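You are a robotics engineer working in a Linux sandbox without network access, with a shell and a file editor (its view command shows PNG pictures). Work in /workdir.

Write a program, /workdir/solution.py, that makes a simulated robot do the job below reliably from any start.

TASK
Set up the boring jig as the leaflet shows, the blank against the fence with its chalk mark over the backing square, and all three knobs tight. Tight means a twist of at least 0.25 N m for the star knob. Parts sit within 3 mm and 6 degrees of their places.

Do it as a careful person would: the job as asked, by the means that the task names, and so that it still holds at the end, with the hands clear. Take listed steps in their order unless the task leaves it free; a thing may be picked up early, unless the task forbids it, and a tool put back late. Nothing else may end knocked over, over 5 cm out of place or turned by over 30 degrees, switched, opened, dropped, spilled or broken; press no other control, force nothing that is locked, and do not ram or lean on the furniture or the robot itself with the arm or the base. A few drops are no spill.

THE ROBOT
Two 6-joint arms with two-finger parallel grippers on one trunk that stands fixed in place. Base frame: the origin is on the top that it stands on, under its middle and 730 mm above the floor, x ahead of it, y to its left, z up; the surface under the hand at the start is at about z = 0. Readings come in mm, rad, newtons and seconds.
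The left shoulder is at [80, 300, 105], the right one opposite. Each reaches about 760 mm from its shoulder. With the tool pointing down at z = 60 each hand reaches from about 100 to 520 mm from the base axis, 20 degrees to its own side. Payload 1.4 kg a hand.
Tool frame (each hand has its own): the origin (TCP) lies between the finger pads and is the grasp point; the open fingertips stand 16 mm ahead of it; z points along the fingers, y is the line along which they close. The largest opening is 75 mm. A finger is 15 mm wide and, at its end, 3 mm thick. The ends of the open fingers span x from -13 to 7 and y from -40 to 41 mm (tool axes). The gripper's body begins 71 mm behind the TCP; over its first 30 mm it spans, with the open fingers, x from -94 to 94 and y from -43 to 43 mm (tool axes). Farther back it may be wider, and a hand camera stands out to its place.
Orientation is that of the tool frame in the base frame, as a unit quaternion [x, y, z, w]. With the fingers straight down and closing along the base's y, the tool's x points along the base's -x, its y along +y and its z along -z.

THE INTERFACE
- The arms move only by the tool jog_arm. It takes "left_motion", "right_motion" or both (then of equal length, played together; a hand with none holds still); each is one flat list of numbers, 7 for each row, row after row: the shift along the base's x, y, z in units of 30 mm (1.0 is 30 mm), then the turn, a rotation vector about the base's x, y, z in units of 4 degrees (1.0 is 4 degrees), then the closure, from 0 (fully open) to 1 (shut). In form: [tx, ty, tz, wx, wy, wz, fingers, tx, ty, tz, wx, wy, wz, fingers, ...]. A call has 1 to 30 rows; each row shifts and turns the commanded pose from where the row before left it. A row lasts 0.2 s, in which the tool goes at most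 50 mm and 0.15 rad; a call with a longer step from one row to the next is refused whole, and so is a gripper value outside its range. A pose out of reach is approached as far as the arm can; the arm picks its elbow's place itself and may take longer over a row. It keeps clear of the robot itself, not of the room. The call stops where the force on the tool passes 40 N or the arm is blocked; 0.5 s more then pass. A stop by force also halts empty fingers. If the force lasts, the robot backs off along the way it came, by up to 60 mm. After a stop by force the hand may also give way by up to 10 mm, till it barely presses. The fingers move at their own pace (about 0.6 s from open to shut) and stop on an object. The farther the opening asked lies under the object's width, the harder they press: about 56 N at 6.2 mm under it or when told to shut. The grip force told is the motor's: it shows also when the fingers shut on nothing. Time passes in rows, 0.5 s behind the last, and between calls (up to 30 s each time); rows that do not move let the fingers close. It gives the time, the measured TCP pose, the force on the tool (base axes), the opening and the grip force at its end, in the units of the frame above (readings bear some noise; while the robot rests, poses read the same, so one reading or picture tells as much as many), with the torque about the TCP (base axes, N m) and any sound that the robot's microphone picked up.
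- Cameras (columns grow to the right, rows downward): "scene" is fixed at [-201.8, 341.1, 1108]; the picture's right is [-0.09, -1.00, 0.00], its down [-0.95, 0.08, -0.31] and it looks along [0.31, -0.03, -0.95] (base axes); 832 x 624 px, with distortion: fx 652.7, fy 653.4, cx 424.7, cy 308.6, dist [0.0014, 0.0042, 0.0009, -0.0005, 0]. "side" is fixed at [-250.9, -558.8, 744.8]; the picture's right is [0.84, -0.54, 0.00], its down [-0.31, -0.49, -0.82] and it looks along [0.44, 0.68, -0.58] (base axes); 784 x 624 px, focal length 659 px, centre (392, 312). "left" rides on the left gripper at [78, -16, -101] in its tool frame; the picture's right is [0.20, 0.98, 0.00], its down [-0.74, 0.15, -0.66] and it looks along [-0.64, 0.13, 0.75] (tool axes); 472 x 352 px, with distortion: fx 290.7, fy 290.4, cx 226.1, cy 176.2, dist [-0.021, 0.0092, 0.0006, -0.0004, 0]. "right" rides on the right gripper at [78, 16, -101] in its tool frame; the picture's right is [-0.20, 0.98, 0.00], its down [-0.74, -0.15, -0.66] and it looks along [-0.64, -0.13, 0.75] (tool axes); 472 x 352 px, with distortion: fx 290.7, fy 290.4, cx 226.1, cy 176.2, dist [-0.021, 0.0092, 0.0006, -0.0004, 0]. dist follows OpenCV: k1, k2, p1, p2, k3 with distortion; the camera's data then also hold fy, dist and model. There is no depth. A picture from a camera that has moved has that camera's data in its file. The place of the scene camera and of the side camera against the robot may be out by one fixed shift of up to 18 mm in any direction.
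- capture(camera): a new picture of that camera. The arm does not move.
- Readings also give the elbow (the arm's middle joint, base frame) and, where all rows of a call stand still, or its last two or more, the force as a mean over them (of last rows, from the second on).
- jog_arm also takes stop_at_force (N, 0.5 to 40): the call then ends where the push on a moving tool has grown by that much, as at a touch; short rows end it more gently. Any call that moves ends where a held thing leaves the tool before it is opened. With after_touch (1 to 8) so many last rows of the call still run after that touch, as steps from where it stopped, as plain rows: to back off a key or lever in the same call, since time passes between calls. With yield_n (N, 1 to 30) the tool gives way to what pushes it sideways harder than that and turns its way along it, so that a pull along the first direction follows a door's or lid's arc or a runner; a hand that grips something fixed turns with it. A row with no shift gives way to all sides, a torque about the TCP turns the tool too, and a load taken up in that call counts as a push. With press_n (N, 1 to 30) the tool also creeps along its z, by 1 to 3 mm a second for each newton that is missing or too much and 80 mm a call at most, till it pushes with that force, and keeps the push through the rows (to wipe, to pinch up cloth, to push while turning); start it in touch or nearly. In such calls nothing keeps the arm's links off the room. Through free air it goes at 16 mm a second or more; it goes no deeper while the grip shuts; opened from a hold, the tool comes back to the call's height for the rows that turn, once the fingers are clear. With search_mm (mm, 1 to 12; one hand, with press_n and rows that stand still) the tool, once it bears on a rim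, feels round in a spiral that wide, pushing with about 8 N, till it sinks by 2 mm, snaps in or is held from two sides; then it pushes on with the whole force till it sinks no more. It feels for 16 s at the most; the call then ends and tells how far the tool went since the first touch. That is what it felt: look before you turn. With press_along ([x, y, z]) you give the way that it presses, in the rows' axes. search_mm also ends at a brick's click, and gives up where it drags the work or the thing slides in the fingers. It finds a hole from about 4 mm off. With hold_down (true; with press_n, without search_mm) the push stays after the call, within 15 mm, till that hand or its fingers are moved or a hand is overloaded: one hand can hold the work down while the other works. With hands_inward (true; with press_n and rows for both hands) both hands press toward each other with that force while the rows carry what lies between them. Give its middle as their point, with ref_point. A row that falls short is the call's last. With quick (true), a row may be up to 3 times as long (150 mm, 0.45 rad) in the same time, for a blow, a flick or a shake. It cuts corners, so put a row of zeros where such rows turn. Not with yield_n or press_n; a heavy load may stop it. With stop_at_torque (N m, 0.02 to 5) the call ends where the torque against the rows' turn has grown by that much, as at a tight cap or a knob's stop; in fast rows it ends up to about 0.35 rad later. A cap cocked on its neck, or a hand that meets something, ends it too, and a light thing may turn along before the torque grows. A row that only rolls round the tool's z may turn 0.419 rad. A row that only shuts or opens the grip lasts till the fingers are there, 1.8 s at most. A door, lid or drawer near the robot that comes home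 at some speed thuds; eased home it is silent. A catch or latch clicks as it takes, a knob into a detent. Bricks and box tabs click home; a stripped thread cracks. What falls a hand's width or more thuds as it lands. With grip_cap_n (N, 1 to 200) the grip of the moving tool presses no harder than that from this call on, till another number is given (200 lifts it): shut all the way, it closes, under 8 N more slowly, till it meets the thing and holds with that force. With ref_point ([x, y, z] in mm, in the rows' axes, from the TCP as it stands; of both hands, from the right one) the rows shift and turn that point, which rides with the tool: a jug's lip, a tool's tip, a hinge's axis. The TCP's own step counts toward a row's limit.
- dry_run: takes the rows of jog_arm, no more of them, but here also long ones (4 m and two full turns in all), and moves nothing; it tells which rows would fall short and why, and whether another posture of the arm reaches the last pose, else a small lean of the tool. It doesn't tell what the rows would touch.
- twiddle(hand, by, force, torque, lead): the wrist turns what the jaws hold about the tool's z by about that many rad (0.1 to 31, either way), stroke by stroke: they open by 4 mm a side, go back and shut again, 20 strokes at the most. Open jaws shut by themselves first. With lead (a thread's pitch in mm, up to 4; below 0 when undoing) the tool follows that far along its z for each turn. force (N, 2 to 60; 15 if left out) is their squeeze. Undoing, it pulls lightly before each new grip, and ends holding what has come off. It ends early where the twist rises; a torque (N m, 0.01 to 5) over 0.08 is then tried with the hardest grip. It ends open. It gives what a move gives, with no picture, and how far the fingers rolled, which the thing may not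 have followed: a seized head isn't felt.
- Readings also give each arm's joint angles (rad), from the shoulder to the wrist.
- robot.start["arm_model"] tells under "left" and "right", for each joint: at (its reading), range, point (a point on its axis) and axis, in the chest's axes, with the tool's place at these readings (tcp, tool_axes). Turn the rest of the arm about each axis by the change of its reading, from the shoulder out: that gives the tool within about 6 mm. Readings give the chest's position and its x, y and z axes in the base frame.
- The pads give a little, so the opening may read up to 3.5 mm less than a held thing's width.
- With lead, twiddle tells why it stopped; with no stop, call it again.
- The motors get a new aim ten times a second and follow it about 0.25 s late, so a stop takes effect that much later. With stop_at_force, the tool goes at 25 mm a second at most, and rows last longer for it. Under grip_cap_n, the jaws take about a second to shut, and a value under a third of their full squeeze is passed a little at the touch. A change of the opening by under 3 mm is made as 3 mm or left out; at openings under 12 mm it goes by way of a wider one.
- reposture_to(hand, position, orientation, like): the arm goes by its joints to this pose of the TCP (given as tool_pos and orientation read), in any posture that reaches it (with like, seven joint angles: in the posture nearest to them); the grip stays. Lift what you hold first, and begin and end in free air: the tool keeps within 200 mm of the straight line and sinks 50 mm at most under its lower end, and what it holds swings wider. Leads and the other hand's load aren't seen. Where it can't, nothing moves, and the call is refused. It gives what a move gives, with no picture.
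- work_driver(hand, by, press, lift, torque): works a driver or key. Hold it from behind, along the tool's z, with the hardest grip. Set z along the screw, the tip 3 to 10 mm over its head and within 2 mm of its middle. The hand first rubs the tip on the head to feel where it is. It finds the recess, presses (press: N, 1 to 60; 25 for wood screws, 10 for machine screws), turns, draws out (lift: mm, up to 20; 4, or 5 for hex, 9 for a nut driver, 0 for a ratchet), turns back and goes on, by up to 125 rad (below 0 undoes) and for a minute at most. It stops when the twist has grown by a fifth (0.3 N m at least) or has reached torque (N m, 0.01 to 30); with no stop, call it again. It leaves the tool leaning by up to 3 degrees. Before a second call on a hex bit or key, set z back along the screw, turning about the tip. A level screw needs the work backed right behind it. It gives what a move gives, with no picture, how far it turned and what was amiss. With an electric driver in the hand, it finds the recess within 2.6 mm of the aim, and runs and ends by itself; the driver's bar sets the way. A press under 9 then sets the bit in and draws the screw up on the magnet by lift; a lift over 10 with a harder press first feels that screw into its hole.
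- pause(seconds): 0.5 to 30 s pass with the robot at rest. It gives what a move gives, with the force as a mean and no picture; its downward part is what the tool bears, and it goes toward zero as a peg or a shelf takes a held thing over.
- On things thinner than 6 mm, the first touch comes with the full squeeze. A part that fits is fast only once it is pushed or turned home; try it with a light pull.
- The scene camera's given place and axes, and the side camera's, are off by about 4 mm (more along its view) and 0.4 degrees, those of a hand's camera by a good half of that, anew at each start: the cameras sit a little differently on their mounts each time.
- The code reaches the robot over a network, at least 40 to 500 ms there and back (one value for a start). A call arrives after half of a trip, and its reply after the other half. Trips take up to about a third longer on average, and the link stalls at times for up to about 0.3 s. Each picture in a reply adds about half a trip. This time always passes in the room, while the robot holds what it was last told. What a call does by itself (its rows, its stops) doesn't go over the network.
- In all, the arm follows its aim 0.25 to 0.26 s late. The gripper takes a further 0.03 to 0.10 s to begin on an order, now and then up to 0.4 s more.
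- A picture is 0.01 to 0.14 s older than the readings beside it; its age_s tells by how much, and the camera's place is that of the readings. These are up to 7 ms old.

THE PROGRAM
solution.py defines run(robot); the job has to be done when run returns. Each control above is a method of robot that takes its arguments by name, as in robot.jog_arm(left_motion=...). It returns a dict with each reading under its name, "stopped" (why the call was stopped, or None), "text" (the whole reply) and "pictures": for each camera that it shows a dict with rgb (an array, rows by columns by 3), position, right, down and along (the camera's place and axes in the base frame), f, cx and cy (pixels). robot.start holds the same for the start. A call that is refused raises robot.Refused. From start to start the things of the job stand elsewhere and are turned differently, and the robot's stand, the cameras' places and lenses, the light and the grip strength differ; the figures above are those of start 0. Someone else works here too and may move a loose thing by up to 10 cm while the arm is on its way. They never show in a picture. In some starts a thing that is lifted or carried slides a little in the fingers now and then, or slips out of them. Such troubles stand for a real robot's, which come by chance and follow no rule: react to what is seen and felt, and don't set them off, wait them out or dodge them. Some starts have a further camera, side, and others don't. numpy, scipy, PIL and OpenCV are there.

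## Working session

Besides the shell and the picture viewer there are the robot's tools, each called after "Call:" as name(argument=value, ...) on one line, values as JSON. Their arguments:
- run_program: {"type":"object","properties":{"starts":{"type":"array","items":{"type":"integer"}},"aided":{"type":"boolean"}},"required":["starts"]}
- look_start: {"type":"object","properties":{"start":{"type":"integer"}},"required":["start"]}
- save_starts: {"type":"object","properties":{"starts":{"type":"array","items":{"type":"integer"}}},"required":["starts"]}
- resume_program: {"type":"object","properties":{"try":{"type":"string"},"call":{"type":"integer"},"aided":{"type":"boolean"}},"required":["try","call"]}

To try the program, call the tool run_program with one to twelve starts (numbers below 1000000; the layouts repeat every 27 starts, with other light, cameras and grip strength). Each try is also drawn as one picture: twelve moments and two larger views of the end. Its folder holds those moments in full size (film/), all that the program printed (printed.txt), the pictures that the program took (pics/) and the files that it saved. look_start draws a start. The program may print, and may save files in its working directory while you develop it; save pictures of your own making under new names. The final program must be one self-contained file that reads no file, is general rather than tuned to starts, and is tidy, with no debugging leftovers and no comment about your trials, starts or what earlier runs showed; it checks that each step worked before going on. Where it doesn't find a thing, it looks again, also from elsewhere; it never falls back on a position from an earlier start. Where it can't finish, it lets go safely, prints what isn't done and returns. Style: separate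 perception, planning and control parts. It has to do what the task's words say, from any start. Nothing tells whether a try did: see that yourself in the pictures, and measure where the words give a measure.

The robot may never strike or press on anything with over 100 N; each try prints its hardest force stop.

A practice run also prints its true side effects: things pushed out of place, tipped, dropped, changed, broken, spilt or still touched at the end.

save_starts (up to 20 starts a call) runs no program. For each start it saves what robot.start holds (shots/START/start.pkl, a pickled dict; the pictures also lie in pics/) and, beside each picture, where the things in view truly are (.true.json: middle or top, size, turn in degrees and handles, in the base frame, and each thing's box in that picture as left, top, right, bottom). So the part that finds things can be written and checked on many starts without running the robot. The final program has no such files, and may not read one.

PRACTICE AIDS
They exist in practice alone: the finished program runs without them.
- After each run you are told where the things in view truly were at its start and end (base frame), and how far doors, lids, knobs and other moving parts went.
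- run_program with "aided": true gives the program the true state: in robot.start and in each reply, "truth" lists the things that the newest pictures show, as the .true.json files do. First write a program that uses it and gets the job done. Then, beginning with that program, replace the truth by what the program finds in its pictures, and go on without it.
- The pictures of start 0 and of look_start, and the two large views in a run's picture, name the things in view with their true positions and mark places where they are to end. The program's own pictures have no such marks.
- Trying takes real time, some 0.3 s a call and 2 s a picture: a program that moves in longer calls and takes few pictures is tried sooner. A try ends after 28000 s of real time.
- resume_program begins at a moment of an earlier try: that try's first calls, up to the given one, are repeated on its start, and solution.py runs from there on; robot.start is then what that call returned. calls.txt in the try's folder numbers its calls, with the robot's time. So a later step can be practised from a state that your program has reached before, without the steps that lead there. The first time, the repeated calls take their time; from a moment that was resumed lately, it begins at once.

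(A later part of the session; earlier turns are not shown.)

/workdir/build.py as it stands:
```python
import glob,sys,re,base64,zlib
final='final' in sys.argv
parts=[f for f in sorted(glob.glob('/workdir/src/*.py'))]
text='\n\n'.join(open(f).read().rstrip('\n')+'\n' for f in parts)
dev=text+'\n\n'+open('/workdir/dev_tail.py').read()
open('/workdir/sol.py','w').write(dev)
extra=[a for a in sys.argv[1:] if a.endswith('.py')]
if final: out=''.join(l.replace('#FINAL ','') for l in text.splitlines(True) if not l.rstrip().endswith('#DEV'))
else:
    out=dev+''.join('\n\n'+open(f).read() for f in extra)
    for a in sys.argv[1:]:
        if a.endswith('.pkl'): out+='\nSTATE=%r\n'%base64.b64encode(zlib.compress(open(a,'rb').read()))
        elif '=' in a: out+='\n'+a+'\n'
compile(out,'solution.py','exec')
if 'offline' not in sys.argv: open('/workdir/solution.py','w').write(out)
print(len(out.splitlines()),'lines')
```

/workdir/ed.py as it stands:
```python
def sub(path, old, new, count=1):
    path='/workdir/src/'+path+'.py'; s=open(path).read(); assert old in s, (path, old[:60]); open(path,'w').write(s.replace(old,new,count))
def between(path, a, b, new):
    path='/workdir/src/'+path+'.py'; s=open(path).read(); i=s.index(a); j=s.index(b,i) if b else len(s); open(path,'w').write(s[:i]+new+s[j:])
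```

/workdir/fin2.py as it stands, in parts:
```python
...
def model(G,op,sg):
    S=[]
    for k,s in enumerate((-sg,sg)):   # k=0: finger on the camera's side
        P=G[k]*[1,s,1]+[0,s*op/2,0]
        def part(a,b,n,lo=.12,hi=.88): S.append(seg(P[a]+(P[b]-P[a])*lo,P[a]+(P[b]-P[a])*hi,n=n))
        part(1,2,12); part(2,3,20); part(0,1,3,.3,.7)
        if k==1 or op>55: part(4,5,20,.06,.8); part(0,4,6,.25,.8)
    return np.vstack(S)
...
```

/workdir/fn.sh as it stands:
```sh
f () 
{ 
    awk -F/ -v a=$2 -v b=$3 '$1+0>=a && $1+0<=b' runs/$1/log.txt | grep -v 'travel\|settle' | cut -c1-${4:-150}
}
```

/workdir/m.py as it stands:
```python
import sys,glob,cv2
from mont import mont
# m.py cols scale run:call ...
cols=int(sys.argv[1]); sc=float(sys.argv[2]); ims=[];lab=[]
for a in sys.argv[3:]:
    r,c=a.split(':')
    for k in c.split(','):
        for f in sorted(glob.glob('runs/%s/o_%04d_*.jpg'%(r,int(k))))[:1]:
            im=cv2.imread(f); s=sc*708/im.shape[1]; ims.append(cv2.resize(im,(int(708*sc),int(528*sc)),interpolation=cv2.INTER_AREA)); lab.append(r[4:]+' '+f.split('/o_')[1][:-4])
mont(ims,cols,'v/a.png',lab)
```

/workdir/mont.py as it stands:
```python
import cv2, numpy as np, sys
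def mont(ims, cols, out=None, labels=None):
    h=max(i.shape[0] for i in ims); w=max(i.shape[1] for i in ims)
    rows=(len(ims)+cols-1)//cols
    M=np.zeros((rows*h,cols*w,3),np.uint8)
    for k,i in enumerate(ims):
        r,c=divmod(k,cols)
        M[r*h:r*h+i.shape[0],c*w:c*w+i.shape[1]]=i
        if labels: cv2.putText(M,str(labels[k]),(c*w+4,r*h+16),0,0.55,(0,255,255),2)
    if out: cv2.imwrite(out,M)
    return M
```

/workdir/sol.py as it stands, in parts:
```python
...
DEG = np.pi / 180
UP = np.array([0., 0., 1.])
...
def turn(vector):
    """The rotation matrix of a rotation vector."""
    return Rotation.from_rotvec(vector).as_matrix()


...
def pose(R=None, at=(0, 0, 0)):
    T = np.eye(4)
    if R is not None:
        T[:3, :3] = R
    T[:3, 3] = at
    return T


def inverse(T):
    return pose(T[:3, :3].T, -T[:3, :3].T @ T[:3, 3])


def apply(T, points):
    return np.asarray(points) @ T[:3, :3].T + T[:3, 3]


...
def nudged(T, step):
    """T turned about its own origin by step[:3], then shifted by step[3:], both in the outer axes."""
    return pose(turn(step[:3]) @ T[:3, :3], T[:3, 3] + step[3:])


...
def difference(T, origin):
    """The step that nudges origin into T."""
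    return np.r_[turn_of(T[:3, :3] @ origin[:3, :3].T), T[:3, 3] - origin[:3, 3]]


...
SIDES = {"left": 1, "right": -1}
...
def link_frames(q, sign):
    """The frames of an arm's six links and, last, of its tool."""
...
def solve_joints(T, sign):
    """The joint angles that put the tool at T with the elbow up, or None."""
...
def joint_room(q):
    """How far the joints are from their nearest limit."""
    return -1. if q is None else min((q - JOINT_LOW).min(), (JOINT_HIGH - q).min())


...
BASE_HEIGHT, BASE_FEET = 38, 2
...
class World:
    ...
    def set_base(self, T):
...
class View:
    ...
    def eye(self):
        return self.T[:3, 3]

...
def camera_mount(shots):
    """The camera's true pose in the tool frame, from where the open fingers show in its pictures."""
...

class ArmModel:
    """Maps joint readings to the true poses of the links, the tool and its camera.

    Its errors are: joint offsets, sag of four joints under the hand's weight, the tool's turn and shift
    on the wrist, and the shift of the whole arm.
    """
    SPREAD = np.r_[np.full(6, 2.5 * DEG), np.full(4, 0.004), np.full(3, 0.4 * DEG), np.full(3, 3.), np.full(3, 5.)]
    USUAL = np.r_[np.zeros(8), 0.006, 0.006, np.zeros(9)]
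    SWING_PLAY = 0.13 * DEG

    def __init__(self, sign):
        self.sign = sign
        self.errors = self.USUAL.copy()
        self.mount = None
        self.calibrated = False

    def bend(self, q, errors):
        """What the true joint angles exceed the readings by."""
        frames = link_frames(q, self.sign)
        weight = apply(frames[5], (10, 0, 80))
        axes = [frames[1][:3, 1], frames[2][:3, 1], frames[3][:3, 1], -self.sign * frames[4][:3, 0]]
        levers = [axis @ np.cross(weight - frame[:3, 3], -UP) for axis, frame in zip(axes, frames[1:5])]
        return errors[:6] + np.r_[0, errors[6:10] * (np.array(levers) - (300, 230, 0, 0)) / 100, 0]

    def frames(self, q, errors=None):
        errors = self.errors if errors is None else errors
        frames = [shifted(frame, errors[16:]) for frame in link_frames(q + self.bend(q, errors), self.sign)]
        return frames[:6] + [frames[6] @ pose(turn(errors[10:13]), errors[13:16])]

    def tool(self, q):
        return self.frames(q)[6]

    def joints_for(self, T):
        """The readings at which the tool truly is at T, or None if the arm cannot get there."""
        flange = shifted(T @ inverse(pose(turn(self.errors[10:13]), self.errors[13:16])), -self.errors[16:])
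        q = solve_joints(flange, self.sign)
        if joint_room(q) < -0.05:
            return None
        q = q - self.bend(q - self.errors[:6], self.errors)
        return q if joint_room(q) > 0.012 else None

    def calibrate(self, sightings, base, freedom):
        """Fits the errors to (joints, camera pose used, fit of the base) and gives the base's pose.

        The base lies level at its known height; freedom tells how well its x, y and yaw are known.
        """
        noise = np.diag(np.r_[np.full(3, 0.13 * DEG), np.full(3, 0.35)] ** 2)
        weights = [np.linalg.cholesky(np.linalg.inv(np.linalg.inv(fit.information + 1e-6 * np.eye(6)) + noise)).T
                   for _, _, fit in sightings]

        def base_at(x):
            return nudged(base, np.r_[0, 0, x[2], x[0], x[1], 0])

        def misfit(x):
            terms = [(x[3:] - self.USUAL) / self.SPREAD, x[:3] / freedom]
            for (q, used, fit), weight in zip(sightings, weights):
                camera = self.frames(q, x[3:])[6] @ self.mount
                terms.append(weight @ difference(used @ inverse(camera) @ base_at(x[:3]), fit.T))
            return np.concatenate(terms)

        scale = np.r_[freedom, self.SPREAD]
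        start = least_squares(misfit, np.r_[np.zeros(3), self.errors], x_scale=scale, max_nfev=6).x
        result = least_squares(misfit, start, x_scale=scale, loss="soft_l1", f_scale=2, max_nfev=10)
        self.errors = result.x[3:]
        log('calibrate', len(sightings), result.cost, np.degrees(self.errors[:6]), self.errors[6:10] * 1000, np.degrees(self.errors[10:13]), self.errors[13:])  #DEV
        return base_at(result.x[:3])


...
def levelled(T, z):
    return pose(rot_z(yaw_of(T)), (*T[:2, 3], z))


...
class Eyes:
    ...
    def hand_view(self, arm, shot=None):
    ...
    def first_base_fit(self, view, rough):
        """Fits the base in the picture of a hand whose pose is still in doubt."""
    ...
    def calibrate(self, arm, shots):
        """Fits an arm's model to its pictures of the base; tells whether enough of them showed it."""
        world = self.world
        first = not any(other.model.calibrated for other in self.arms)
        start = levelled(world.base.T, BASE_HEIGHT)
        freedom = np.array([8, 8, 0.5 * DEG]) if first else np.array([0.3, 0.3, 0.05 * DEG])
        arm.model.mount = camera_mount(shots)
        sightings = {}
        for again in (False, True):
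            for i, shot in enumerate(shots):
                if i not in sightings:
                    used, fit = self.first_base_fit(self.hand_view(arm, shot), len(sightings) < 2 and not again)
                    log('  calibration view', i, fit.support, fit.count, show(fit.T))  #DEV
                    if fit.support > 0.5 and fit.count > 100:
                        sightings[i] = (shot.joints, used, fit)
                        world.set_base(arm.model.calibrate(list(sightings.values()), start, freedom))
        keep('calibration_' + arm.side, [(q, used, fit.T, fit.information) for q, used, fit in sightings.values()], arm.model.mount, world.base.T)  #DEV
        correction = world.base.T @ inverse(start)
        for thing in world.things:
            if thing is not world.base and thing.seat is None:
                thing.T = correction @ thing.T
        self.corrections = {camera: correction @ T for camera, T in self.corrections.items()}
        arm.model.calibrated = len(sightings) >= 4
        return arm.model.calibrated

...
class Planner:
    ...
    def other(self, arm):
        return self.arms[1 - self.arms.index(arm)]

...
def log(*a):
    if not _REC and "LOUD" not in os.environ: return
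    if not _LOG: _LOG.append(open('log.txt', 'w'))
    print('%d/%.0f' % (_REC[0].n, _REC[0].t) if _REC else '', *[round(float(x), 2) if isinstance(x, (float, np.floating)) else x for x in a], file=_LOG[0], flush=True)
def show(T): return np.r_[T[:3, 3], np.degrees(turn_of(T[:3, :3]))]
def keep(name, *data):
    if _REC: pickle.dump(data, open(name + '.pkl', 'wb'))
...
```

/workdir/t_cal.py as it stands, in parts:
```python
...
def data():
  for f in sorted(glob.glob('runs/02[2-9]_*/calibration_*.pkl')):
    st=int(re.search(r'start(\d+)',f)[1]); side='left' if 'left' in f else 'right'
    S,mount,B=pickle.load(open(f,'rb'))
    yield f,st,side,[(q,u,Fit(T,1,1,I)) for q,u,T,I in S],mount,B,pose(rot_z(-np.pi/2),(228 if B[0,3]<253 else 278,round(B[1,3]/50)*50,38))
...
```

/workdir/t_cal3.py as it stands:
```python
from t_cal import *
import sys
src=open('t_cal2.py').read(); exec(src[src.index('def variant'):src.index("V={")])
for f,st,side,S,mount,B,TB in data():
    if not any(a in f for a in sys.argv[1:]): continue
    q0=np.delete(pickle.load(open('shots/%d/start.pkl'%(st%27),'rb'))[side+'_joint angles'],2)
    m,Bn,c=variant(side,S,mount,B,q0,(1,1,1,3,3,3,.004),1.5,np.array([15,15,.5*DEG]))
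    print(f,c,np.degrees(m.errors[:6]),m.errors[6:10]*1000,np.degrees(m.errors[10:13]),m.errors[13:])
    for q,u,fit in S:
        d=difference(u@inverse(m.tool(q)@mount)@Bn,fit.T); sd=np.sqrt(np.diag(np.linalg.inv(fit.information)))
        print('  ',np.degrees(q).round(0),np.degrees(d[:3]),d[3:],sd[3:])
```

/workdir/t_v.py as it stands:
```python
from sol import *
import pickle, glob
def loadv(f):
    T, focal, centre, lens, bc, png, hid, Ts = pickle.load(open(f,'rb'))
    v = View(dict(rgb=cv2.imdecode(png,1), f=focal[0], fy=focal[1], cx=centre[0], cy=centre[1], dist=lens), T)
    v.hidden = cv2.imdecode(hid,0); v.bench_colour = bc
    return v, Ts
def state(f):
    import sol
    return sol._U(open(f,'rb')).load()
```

```bash
cd /workdir && grep -n "mount\|calibrat" runs/023_start134/log.txt | tail -20 | cut -c1-170; python3 t_cal3.py 134/calibration_right 022_start9/calibration_left
```

```text
28:19/53   calibration view 8 0.76 574 [227.83 299.43  37.13  -0.89  -0.43 -90.14]
29:19/53 calibrate 9 25.04 [ 0.31 -0.95  0.36 -1.4  -0.27 -1.41] [-0.47 -0.26  5.37  6.39] [-0.02  0.09  0.03] [-0.97  0.16 -0.18 -4.14 -0.37  0.36]
238:250/523 mount 0.86 [-1.69  1.68 -3.35  0.09  0.15 -0.14]
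239:250/523   calibration view 0 0.58 343 [225.64 337.1   33.02   1.18  -2.56 -90.08]
240:250/523 calibrate 1 10.68 [-3.33 -2.7   6.31 -1.44 -6.77 -0.19] [-0.49  0.58  5.84  5.93] [-0.25  0.19  0.03] [ -1.31  -3.31  -0.12  -1.07 -12.44  -4.32]
241:250/523   calibration view 1 0.59 421 [201.53 302.15  30.5   -4.59   8.7  -90.79]
242:250/523 calibrate 2 61.04 [-1.69 -1.98  4.96 -0.99  1.21 -1.41] [ 7.69 -1.65  5.53  5.88] [-1.06  5.01  0.01] [  1.56 -10.28  -2.36  -6.98  -9.25   2.46]
243:250/523   calibration view 2 0.71 477 [225.56 296.09  38.47   0.09   0.42 -90.43]
244:250/523 calibrate 3 69.02 [-0.22  0.71  0.93  1.06  2.06 -0.45] [ 0.63 -2.11  5.82  5.91] [-1.16  5.13  0.05] [ -1.8  -13.98  -1.06  -1.82 -17.5   -0.7 ]
245:250/523   calibration view 3 0.37 471 [239.48 315.02  46.71   1.43  -4.72 -93.91]
246:250/523   calibration view 4 0.34 551 [226.24 336.29  35.41   1.16   4.   -94.58]
247:250/523   calibration view 5 0.53 419 [237.73 298.05  45.18   0.27  -2.41 -91.56]
248:250/523 calibrate 4 115.04 [-0.98 -0.46  1.52  4.55 -0.02 -0.91] [1.33 1.16 8.21 6.32] [-0.42  1.35  0.04] [  0.91 -10.48  -3.78   6.04   1.13  -4.1 ]
249:250/523   calibration view 6 0.51 198 [216.21 300.19  37.56   2.64   1.44 -89.62]
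250:250/523 calibrate 5 176.06 [-0.13 -0.03  1.41  5.72  0.52 -0.27] [ 1.43 -2.69  5.34  5.48] [-0.61  0.28  0.05] [ 0.14 -5.54 -0.17 16.   -1.72  1.88]
251:250/523   calibration view 7 0.59 347 [226.08 308.03  37.48   0.17  -0.73 -90.37]
252:250/523 calibrate 6 209.53 [-0.51 -0.12  1.79  5.5  -0.09 -0.6 ] [ 1.83 -1.06  5.41 -0.81] [-0.18  0.07  0.02] [ 0.84 -2.68  5.42 16.65 -4.17  9.06]
253:250/523   calibration view 3 0.21 402 [227.99 302.17  37.83  -2.43   3.04 -85.56]
254:250/523   calibration view 4 0.68 519 [228.38 302.15  40.41   0.18  -0.57 -90.38]
255:250/523 calibrate 7 221.3 [-0.2  -0.84  2.26  5.59 -0.08 -0.31] [ 3.78 -0.28  6.64 -4.32] [-0.09 -0.07  0.01] [ 0.53 -1.31  6.71 20.6  -3.81  8.57]
runs/022_start9/calibration_left.pkl 35.0419866788707 [ 0.39  0.48 -0.4   0.38  0.66  4.57] [3.02 0.71 8.14 7.45] [ 0.09  0.06 -0.06] [-0.83  0.01 -0.19 -1.25  3.75  0.06]
   [54. 26. 70. 84. 90. -6.] [ 0.04 -0.1   0.26] [ 0.67 -0.12  0.19] [0.09 0.1  0.19]
   [62. 25. 61. 79. 90. 92.] [ 0.1  -0.19  0.07] [-0.01  0.03 -0.21] [0.1  0.12 0.27]
   [ 55.   6.  98.  60.  89. 115.] [ 0.06 -0.06  0.09] [ 0.33  0.38 -0.18] [0.1 0.1 0.3]
   [ 52. -24. 145.  13.  84. 114.] [ 0.09 -0.23 -0.24] [-0.12 -0.28  0.21] [0.1  0.1  0.28]
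   [ 49. -31. 142.  25.  88.  20.] [ 0.01 -0.41 -0.17] [ 0.15 -0.48 -0.14] [0.24 0.14 0.15]
   [ 61. -13. 111.  51.  91.   1.] [ 0.1   0.58 -0.12] [-1.79  3.04  1.52] [0.21 0.24 0.3 ]
   [ 59.  -3. 107.  60.  92. -91.] [-0.01 -0.01  0.11] [-0.03  0.14 -0.55] [0.11 0.12 0.17]
   [  64.   21.   68.   76.   90. -116.] [-0.04 -0.01 -0.06] [-0.23 -0.56 -0.28] [0.16 0.1  0.39]
runs/023_start134/calibration_right.pkl 217.32037162685813 [ 0.15 -0.22  2.04  5.3   0.01 -0.08] [ 1.71 -0.14  7.25 -4.09] [-0.08 -0.07  0.02] [ 0.56 -1.33  7.52 30.77  0.78 11.11]
   [68. 25. 82. 43. 88. 98.] [ 7.59  3.69 -0.15] [-15.15   0.05  21.31] [0.48 0.1  1.18]
   [76. 41. 43. 66. 90. 16.] [-0.06  0.2   0.26] [ 0.52  0.12 -0.34] [0.09 0.23 0.3 ]
   [73. 22. 73. 55. 91. 13.] [-0.17  0.    0.12] [1.95 1.03 0.1 ] [0.1  0.37 0.33]
   [ 74.   3. 111.  21.  91. -17.] [ 0.19 -0.1  -0.24] [0.47 2.27 0.06] [0.32 0.5  0.22]
   [ 70.   2. 112.  20.  89. 101.] [-0.56  0.58  0.  ] [-2.13 -0.39  1.26] [0.32 0.18 0.59]
   [  76.   49.   34.   81.   91. -104.] [-0.14 -0.26  0.17] [ 0.29 -1.4   0.22] [0.13 0.11 0.22]
   [  74.    1.  116.   18.   91. -107.] [0.21 0.12 0.14] [-0.06 -0.32 -0.83] [0.12 0.34 0.27]
```

```bash
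cd /workdir && python3 - <<'E'
from ed import *
between('6_calibration', "class ArmModel:", None, '''class ArmModel:
    """Maps joint readings to the true poses of the links, the tool and its camera.

    Its errors are: six joint offsets, the sag of four joints under the hand's weight, the tool's turn and shift
    on the wrist, the tilt of the whole arm about x and y, and by how much the tool is off in the home pose.
    """
    USUAL = np.r_[np.array([0, .5, 0, 0, 0, 0]) * DEG, .002, 0, .006, .007, 0, 0, 0, -1, 0, -1, 0, -.8 * DEG, 0, 0, 0]
    SPREAD = np.r_[np.repeat([.6, 3], 3) * DEG, np.full(4, .003), np.repeat([.4 * DEG, 2.5], 3), .3 * DEG, .6 * DEG, 2, 2, 2]
    HOME = np.array([0, .45, 1.33, 1.38, np.pi / 2, 0])
    SWING_PLAY = 0.13 * DEG

    def __init__(self, sign):
        self.sign = sign
        self.mount = None
        self.calibrated = False
        self.set_errors(self.USUAL)

    def set_errors(self, errors):
        self.errors = errors
        self.wrist, self.foot = pose(turn(errors[10:13]), errors[13:16]), pose(turn(np.r_[errors[16:18], 0]))
        self.foot[:3, 3] = errors[18:] + (link_frames(self.HOME, self.sign)[6] - self.tool(self.HOME))[:3, 3]

    def bend(self, q):
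        """What the true joint angles exceed the readings by."""
        frames = link_frames(q, self.sign)
        weight = apply(frames[5], (10, 0, 80))
        axes = [frames[1][:3, 1], frames[2][:3, 1], frames[3][:3, 1], -self.sign * frames[4][:3, 0]]
        levers = [axis @ np.cross(weight - frame[:3, 3], -UP) for axis, frame in zip(axes, frames[1:5])]
        return self.errors[:6] + np.r_[0, self.errors[6:10] * (np.array(levers) - (300, 230, 0, 0)) / 100, 0]

    def frames(self, q):
        frames = [self.foot @ frame for frame in link_frames(q + self.bend(q), self.sign)]
        return frames[:6] + [frames[6] @ self.wrist]

    def tool(self, q):
        return self.frames(q)[6]

    def joints_for(self, T):
        """The readings at which the tool truly is at T, or None if the arm cannot get there."""
        q = solve_joints(inverse(self.foot) @ T @ inverse(self.wrist), self.sign)
        if joint_room(q) < -0.07:
            return None
        q = q - self.bend(q - self.errors[:6])
        return q if joint_room(q) > 0.012 else None

    def calibrate(self, sightings, base, freedom):
        """Fits the errors to (joints, camera pose used, fit of the base); gives the base's pose and each one's misfit.

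        The base lies level at its known height; freedom tells how well its x, y and yaw are known.
        """
        noise = np.diag(np.r_[np.full(3, 0.13 * DEG), np.full(3, 0.35)] ** 2)
        weights = [np.linalg.cholesky(np.linalg.inv(np.linalg.inv(fit.information + 1e-6 * np.eye(6)) + noise)).T
                   for _, _, fit in sightings]

        def adopt(x):
            self.set_errors(self.USUAL + self.SPREAD * x[3:])
            return nudged(base, np.r_[0, 0, x[2] * freedom[2], x[:2] * freedom[:2], 0])

        def misfits(x):
            T = adopt(x)
            return [weight @ difference(used @ inverse(self.tool(q) @ self.mount) @ T, fit.T)
                    for (q, used, fit), weight in zip(sightings, weights)]

        x = np.r_[np.zeros(3), (self.errors - self.USUAL) / self.SPREAD]
        for loss in ("linear", "soft_l1"):
            x = least_squares(lambda x: np.concatenate([x, *misfits(x)]), x, loss=loss, f_scale=2, max_nfev=7).x
        misses = np.linalg.norm(misfits(x), axis=1)
        log('calibrate', len(sightings), misses.round(1), np.degrees(self.errors[:6]).round(1), np.degrees(self.errors[16:18]), self.errors[18:].round(1))  #DEV
        return adopt(x), misses
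''')
between('7_eyes', "        first = not any(other.model.calibrated", "        keep('calibration_'", '''        first = not any(other.model.calibrated for other in self.arms)
        start = levelled(world.base.T, BASE_HEIGHT)
        freedom = np.array([15, 15, 0.5 * DEG]) if first else np.array([0.5, 0.5, 0.1 * DEG])
        arm.model.mount = camera_mount(shots)
        sightings = {}
        for i in list(range(len(shots))) * 3:
            if i not in sightings:
                used, fit = self.first_base_fit(self.hand_view(arm, shots[i]), rough=len(sightings) < 3)
                log('  calibration view', i, fit.support, fit.count, show(fit.T))  #DEV
                if fit.support > 0.5 and fit.count > 100:
                    sightings[i] = (shots[i].joints, used, fit)
                    base, misses = arm.model.calibrate(list(sightings.values()), start, freedom)
                    if len(sightings) > 2 and misses.max() > 6:
                        del sightings[list(sightings)[misses.argmax()]]
                        base, _ = arm.model.calibrate(list(sightings.values()), start, freedom)
                    world.set_base(base)
''')
E
python3 build.py offline; cat > t_cal6.py <<'E'
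from t_cal import *
import sol,sys
for f,st,side,S,mount,B,TB in data():
    m=ArmModel(SIDES[side]); m.mount=mount
    Bn,miss=m.calibrate(S,B,np.array([15,15,.5*DEG]))
    print(f[5:-4].replace('calibration_','').replace('start','')[:9].ljust(9),miss.round(1),(Bn-TB)[:2,3].round(0),np.degrees(m.errors[16:18]).round(1))
E
time python3 t_cal6.py
```

```text
2740 lines
022_1/lef [1.1 1.1 1.4 2.  1.  2.5 1.5 2.  2. ] [ 1. -2.] [-0.1 -0.8]
022_1/rig [0.7 1.2 1.5 1.2 1.  1.2 0.9 2.3] [-3. -1.] [-0.1 -0.8]
022_11/le [0.9 0.7 1.2 0.9 0.8 0.9 0.7 1.2] [-1. -1.] [-0.2 -0.8]
022_12/le [1.  1.  0.5 1.4 0.8 1.2 1.1 1.4 1. ] [-0. -0.] [-0.2 -0.7]
022_24/le [1.4 0.7 1.5 1.3 0.9 1.8 0.5 0.9 0.8] [-1. -0.] [ 0.1 -0.4]
022_25/le [0.8 1.1 1.7 1.6 1.4 1.4 0.9 0.9 0.9] [-1.  0.] [ 0. -1.]
022_3/lef [0.9 1.2 0.8 0.7 0.7 0.8 2.1 1.5] [-1. -0.] [-0.  -0.6]
022_8/lef [1.9 1.  0.8 1.5 1.6 1.  1.8 1.4 0.8] [ 0. -2.] [ 0. -1.]
022_8/rig [1.3 1.7 1.2 2.1 1.3 0.9 1.4 1.2] [-1.  0.] [ 0.1 -0.9]
022_9/lef [1.  0.8 1.1 1.3 1.3 8.9 0.7 1.3] [-2.  1.] [ 0.1 -0.8]
022_9/rig [1.4 1.3 1.  0.8 1.8 0.9 2.2 1.9 0.7] [-1.  0.] [-0.  -1.1]
023_109/l [2.6 1.4 1.9 1.2 1.5 0.9 1.  1.1 2.7] [ 1. -2.] [-0.1 -0.8]
023_109/r [0.5 3.5 1.1 1.9 1.3 1.4 1.7 0.9 1.2] [-2. -0.] [ 0.1 -0.7]
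023_111/l [1.2 0.9 1.2 1.2 1.7 2.9 1.7 1. ] [-1. -0.] [-0.2 -0.8]
023_113/l [1.  1.5 1.1 1.1 1.8 2.2 1.  1.2 1.2] [-2.  0.] [-0.  -0.5]
023_113/r [1.  1.  1.2 4.2 2.3 2.1 3.  1.7] [-2.  0.] [-0.1 -1.3]
023_114/l [0.7 0.6 1.1 1.2 1.2 1.3 0.9 1.7 1.4] [-1. -1.] [-0.3 -1.1]
023_114/r [1.  1.  1.1 4.2 1.7 1.1 1.4 0.7 0.8] [3. 1.] [ 0.  -0.8]
023_120/l [0.7 0.7 0.8 1.6 0.9 0.9 1.2 1.  0.5] [ 0. -1.] [-0.2 -0.7]
023_121/l [1.5 1.7 1.1 2.5 1.8 0.8 1.2 1.5 2.3] [ 0. -1.] [ 0.1 -1.6]
023_121/r [1.7 1.2 2.5 1.4 1.2 1.1 1.3 0.9 0.9] [0. 0.] [-0.1 -0.8]
023_132/l [0.7 0.9 0.8 1.1 1.6 0.9 1.1 2.  1. ] [-1. -0.] [ 0.  -0.4]
023_134/l [0.8 0.7 1.6 1.2 0.8 1.1 1.4 0.4 1.2] [-1.  0.] [ 0.  -1.1]
023_134/r [45.8  2.2  5.8  4.1  5.9  4.8  2.9] [9. 7.] [ 0.5 -0. ]
real	0m15.260s
user	0m15.300s
sys	0m0.076s
```

```bash
cd /workdir && sed -i 's/list(range(len(shots))) \* 3/list(range(len(shots))) * 2/' src/7_eyes.py; . fn.sh; f 023_start120 288 388 150 | grep -v "dry run\|base 0" | cut -c1-125 | head -90
```

```text
288/846 STEP left stop pin
290/851   examine stop pin [0.98 0.57 0.74 0.97 0.57 0.75] [ 0.99  0.16 -0.24 -0.03 -0.03 -0.  ]
290/851   examine stop pin [0.99 0.58 0.75 0.99 0.58 0.75] [ 0.96  0.01 -0.24 -0.03 -0.03 -0.  ]
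290/851  plan left 0 0.6 35 True 16.0 [-70.7  10.    2. ]
293/862   examine stop pin [1.07 0.62 0.78 1.01 0.59 0.78] [ 0.36 -0.29 -0.33  0.06 -0.07  0.  ]
293/862   examine stop pin [1.06 0.62 0.79 1.01 0.59 0.78] [ 0.37 -0.25 -0.35  0.06 -0.07  0.  ]
296/869     creep [0.64 0.08 0.66] [1.7 0.4 0.6]
297/871     gripped 18.6 20 53.6
300/877   in hand 0.65 52 [-0.51 -0.11  0.35] [ 0.08 -0.75 -0.  ]
302/884     gauge [-0.43 -0.77 -0.99] [0.5 1.3 5.3]
307/894     peck (0, 0) [ 0.43 -0.1  -6.28] [1.5 0.2 1.4]
308/897     lower [ 0.71 -0.31  8.68] [-2.1 -0.3  5. ]
309/900     lower [ 0.66 -0.38  8.22] [-2.4 -0.4  6. ]
310/903     lower [ 0.47 -0.03  8.3 ] [-2.7 -0.6  7.6]
312/906   in hand 0.66 52 [-0.39  0.12  0.48] [-0.03 -0.27 -0.  ]
314/912     gauge [ 0.99 -0.07 -1.02] [-1.6  0.   3.9]
318/920     peck (0, 0) [ 0.56  0.45 -5.51] [-4.  -3.2 -2. ]
319/923     lower [1.04 0.32 9.6 ] [-0.3  0.9  7. ]
320/926     lower [0.92 0.41 9.16] [-2.4 -1.5  6.6]
321/928     lower [ 0.6  -0.02  9.04] [-1.7  0.   6.1]
323/931   in hand 0.63 52 [-0.44  0.08  0.52] [-0.01 -0.24 -0.  ]
325/937     gauge [ 1.59 -0.2  -0.83] [-1.   0.9  4.5]
329/945     peck (0, 0) [ 1.01 -0.14 -5.16] [-0.1 -0.5  2.4]
330/948     lower [0.97 0.07 9.74] [ 0.  -2.2  6.2]
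331/951     lower [ 0.79 -0.33  9.34] [-1.8  0.   6.1]
332/954     lower [ 0.8  -0.32  9.25] [-2.5 -0.8  6.2]
334/956   in hand 0.62 51 [-0.33  0.02  0.53] [0.05 0.02 0.  ]
336/963     gauge [ 2.07 -0.05 -0.72] [-0.9  1.4  5.6]
342/975     peck (0, 0) [ 1.09 -0.12 -4.64] [0.3 0.1 0.4]
343/978     lower [ 0.55 -0.32  9.67] [-0.9 -0.5  4.3]
344/981     lower [ 0.57 -0.29  9.45] [-1.7 -0.9  6.1]
345/984 FREE HAND 18.6 Trouble('the stop pin does not go into its place')
346/985     pull [0.77 0.32 5.74] [-0.3 -2.2 -1.3] 0.04 18.6
349/990   in hand 0.6 53 [-0.48  0.28  0.52] [-0.13 -0.38 -0.01]
350/994     lower [0.11 0.26 3.66] [ 0.6 -1.5  0.4]
351/996     lower [-0.91  0.34  0.83] [-0.3  0.5  2.2]
352/999     lower [-0.91  0.42  0.81] [-1.   0.2  2.8]
356/1005 TROUBLE the stop pin does not go into its place
358/1010   examine stop pin [0.   0.07 0.  ] [-0.79 -0.88 -0.03  0.02  0.01  0.  ]
358/1010   examine stop pin [0.   0.07 0.  ] [-0.79 -0.88 -0.03  0.02  0.01  0.  ]
360/1015   examine stop pin [0.   0.09 0.  ] [ 0.03 -0.56  0.08  0.    0.    0.  ]
360/1015   examine stop pin [0.   0.09 0.  ] [ 0.03 -0.56  0.08  0.    0.    0.  ]
360/1015 TROUBLE the stop pin is not where it was
363/1024   examine stop pin [1.13 0.66 0.67 1.12 0.65 0.67] [ 0.02 -0.14 -0.32 -0.32 -0.07 -0.  ]
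363/1024  plan left 0 0.6 35 True 16.0 [-70.7  10.    2. ]
365/1032   examine stop pin [1.08 0.63 0.67 1.06 0.62 0.67] [-0.91 -0.65 -0.28 -0.06  0.03 -0.  ]
368/1039     creep [0.59 0.07 0.26] [ 0.  -1.2  0.4]
369/1041     gripped 18.6 20 54.1
372/1047   in hand 0.58 48 [-0.73  0.27  0.04] [-0.07 -0.73 -0.01]
374/1054     gauge [-0.18 -0.39 -2.11] [-0.9 -0.7  3.4]
380/1066     peck (0, 0) [-0.18 -0.18 -6.74] [ 0.6  0.3 -0.2]
381/1069     lower [-0.11 -0.45  0.46] [ 0.7  0.5 -0.3]
388/1078   seen stop pin 0.6 100 [ 0.28  0.64 -0.34] free 0.67 [ 0.57 -0.   -1.57] [-0.51 -0.79 -0.  ]
388/1078 STEP right stop pin
```

```bash
cd /workdir && python3 m.py 3 0.7 023_start120:293,300,305,349,358,363
```

```text
(no output)
```

View /workdir/v/a.png

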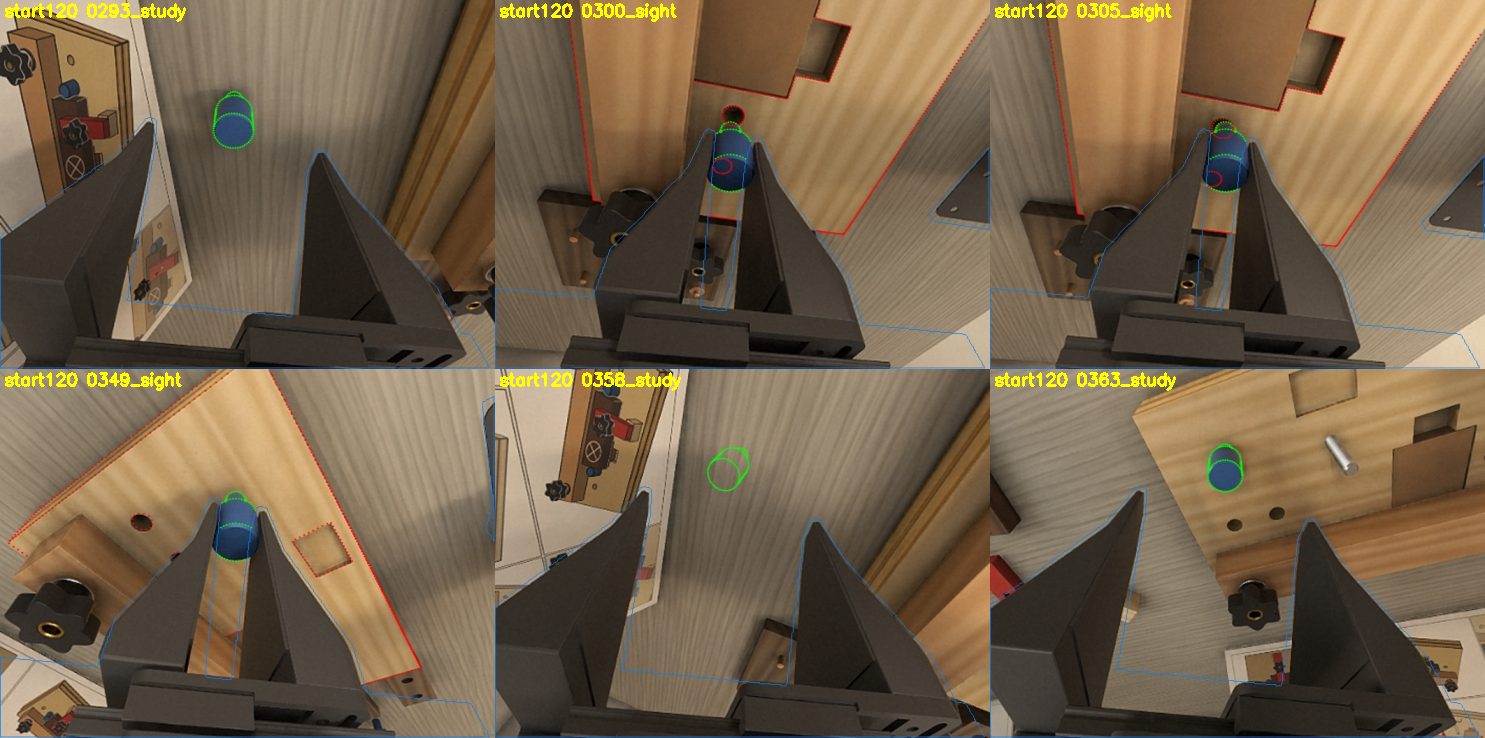

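```bash
cd /workdir && wc -l src/*.py
```

```text
    15 src/0_head.py
   148 src/1_geometry.py
   112 src/2_robot.py
   192 src/3_things.py
   176 src/4_vision.py
   187 src/5_search.py
   111 src/6_calibration.py
   321 src/7_eyes.py
   567 src/8_planning.py
   203 src/9_arm.py
   461 src/A_skills.py
   162 src/B_job.py
  2655 total
```

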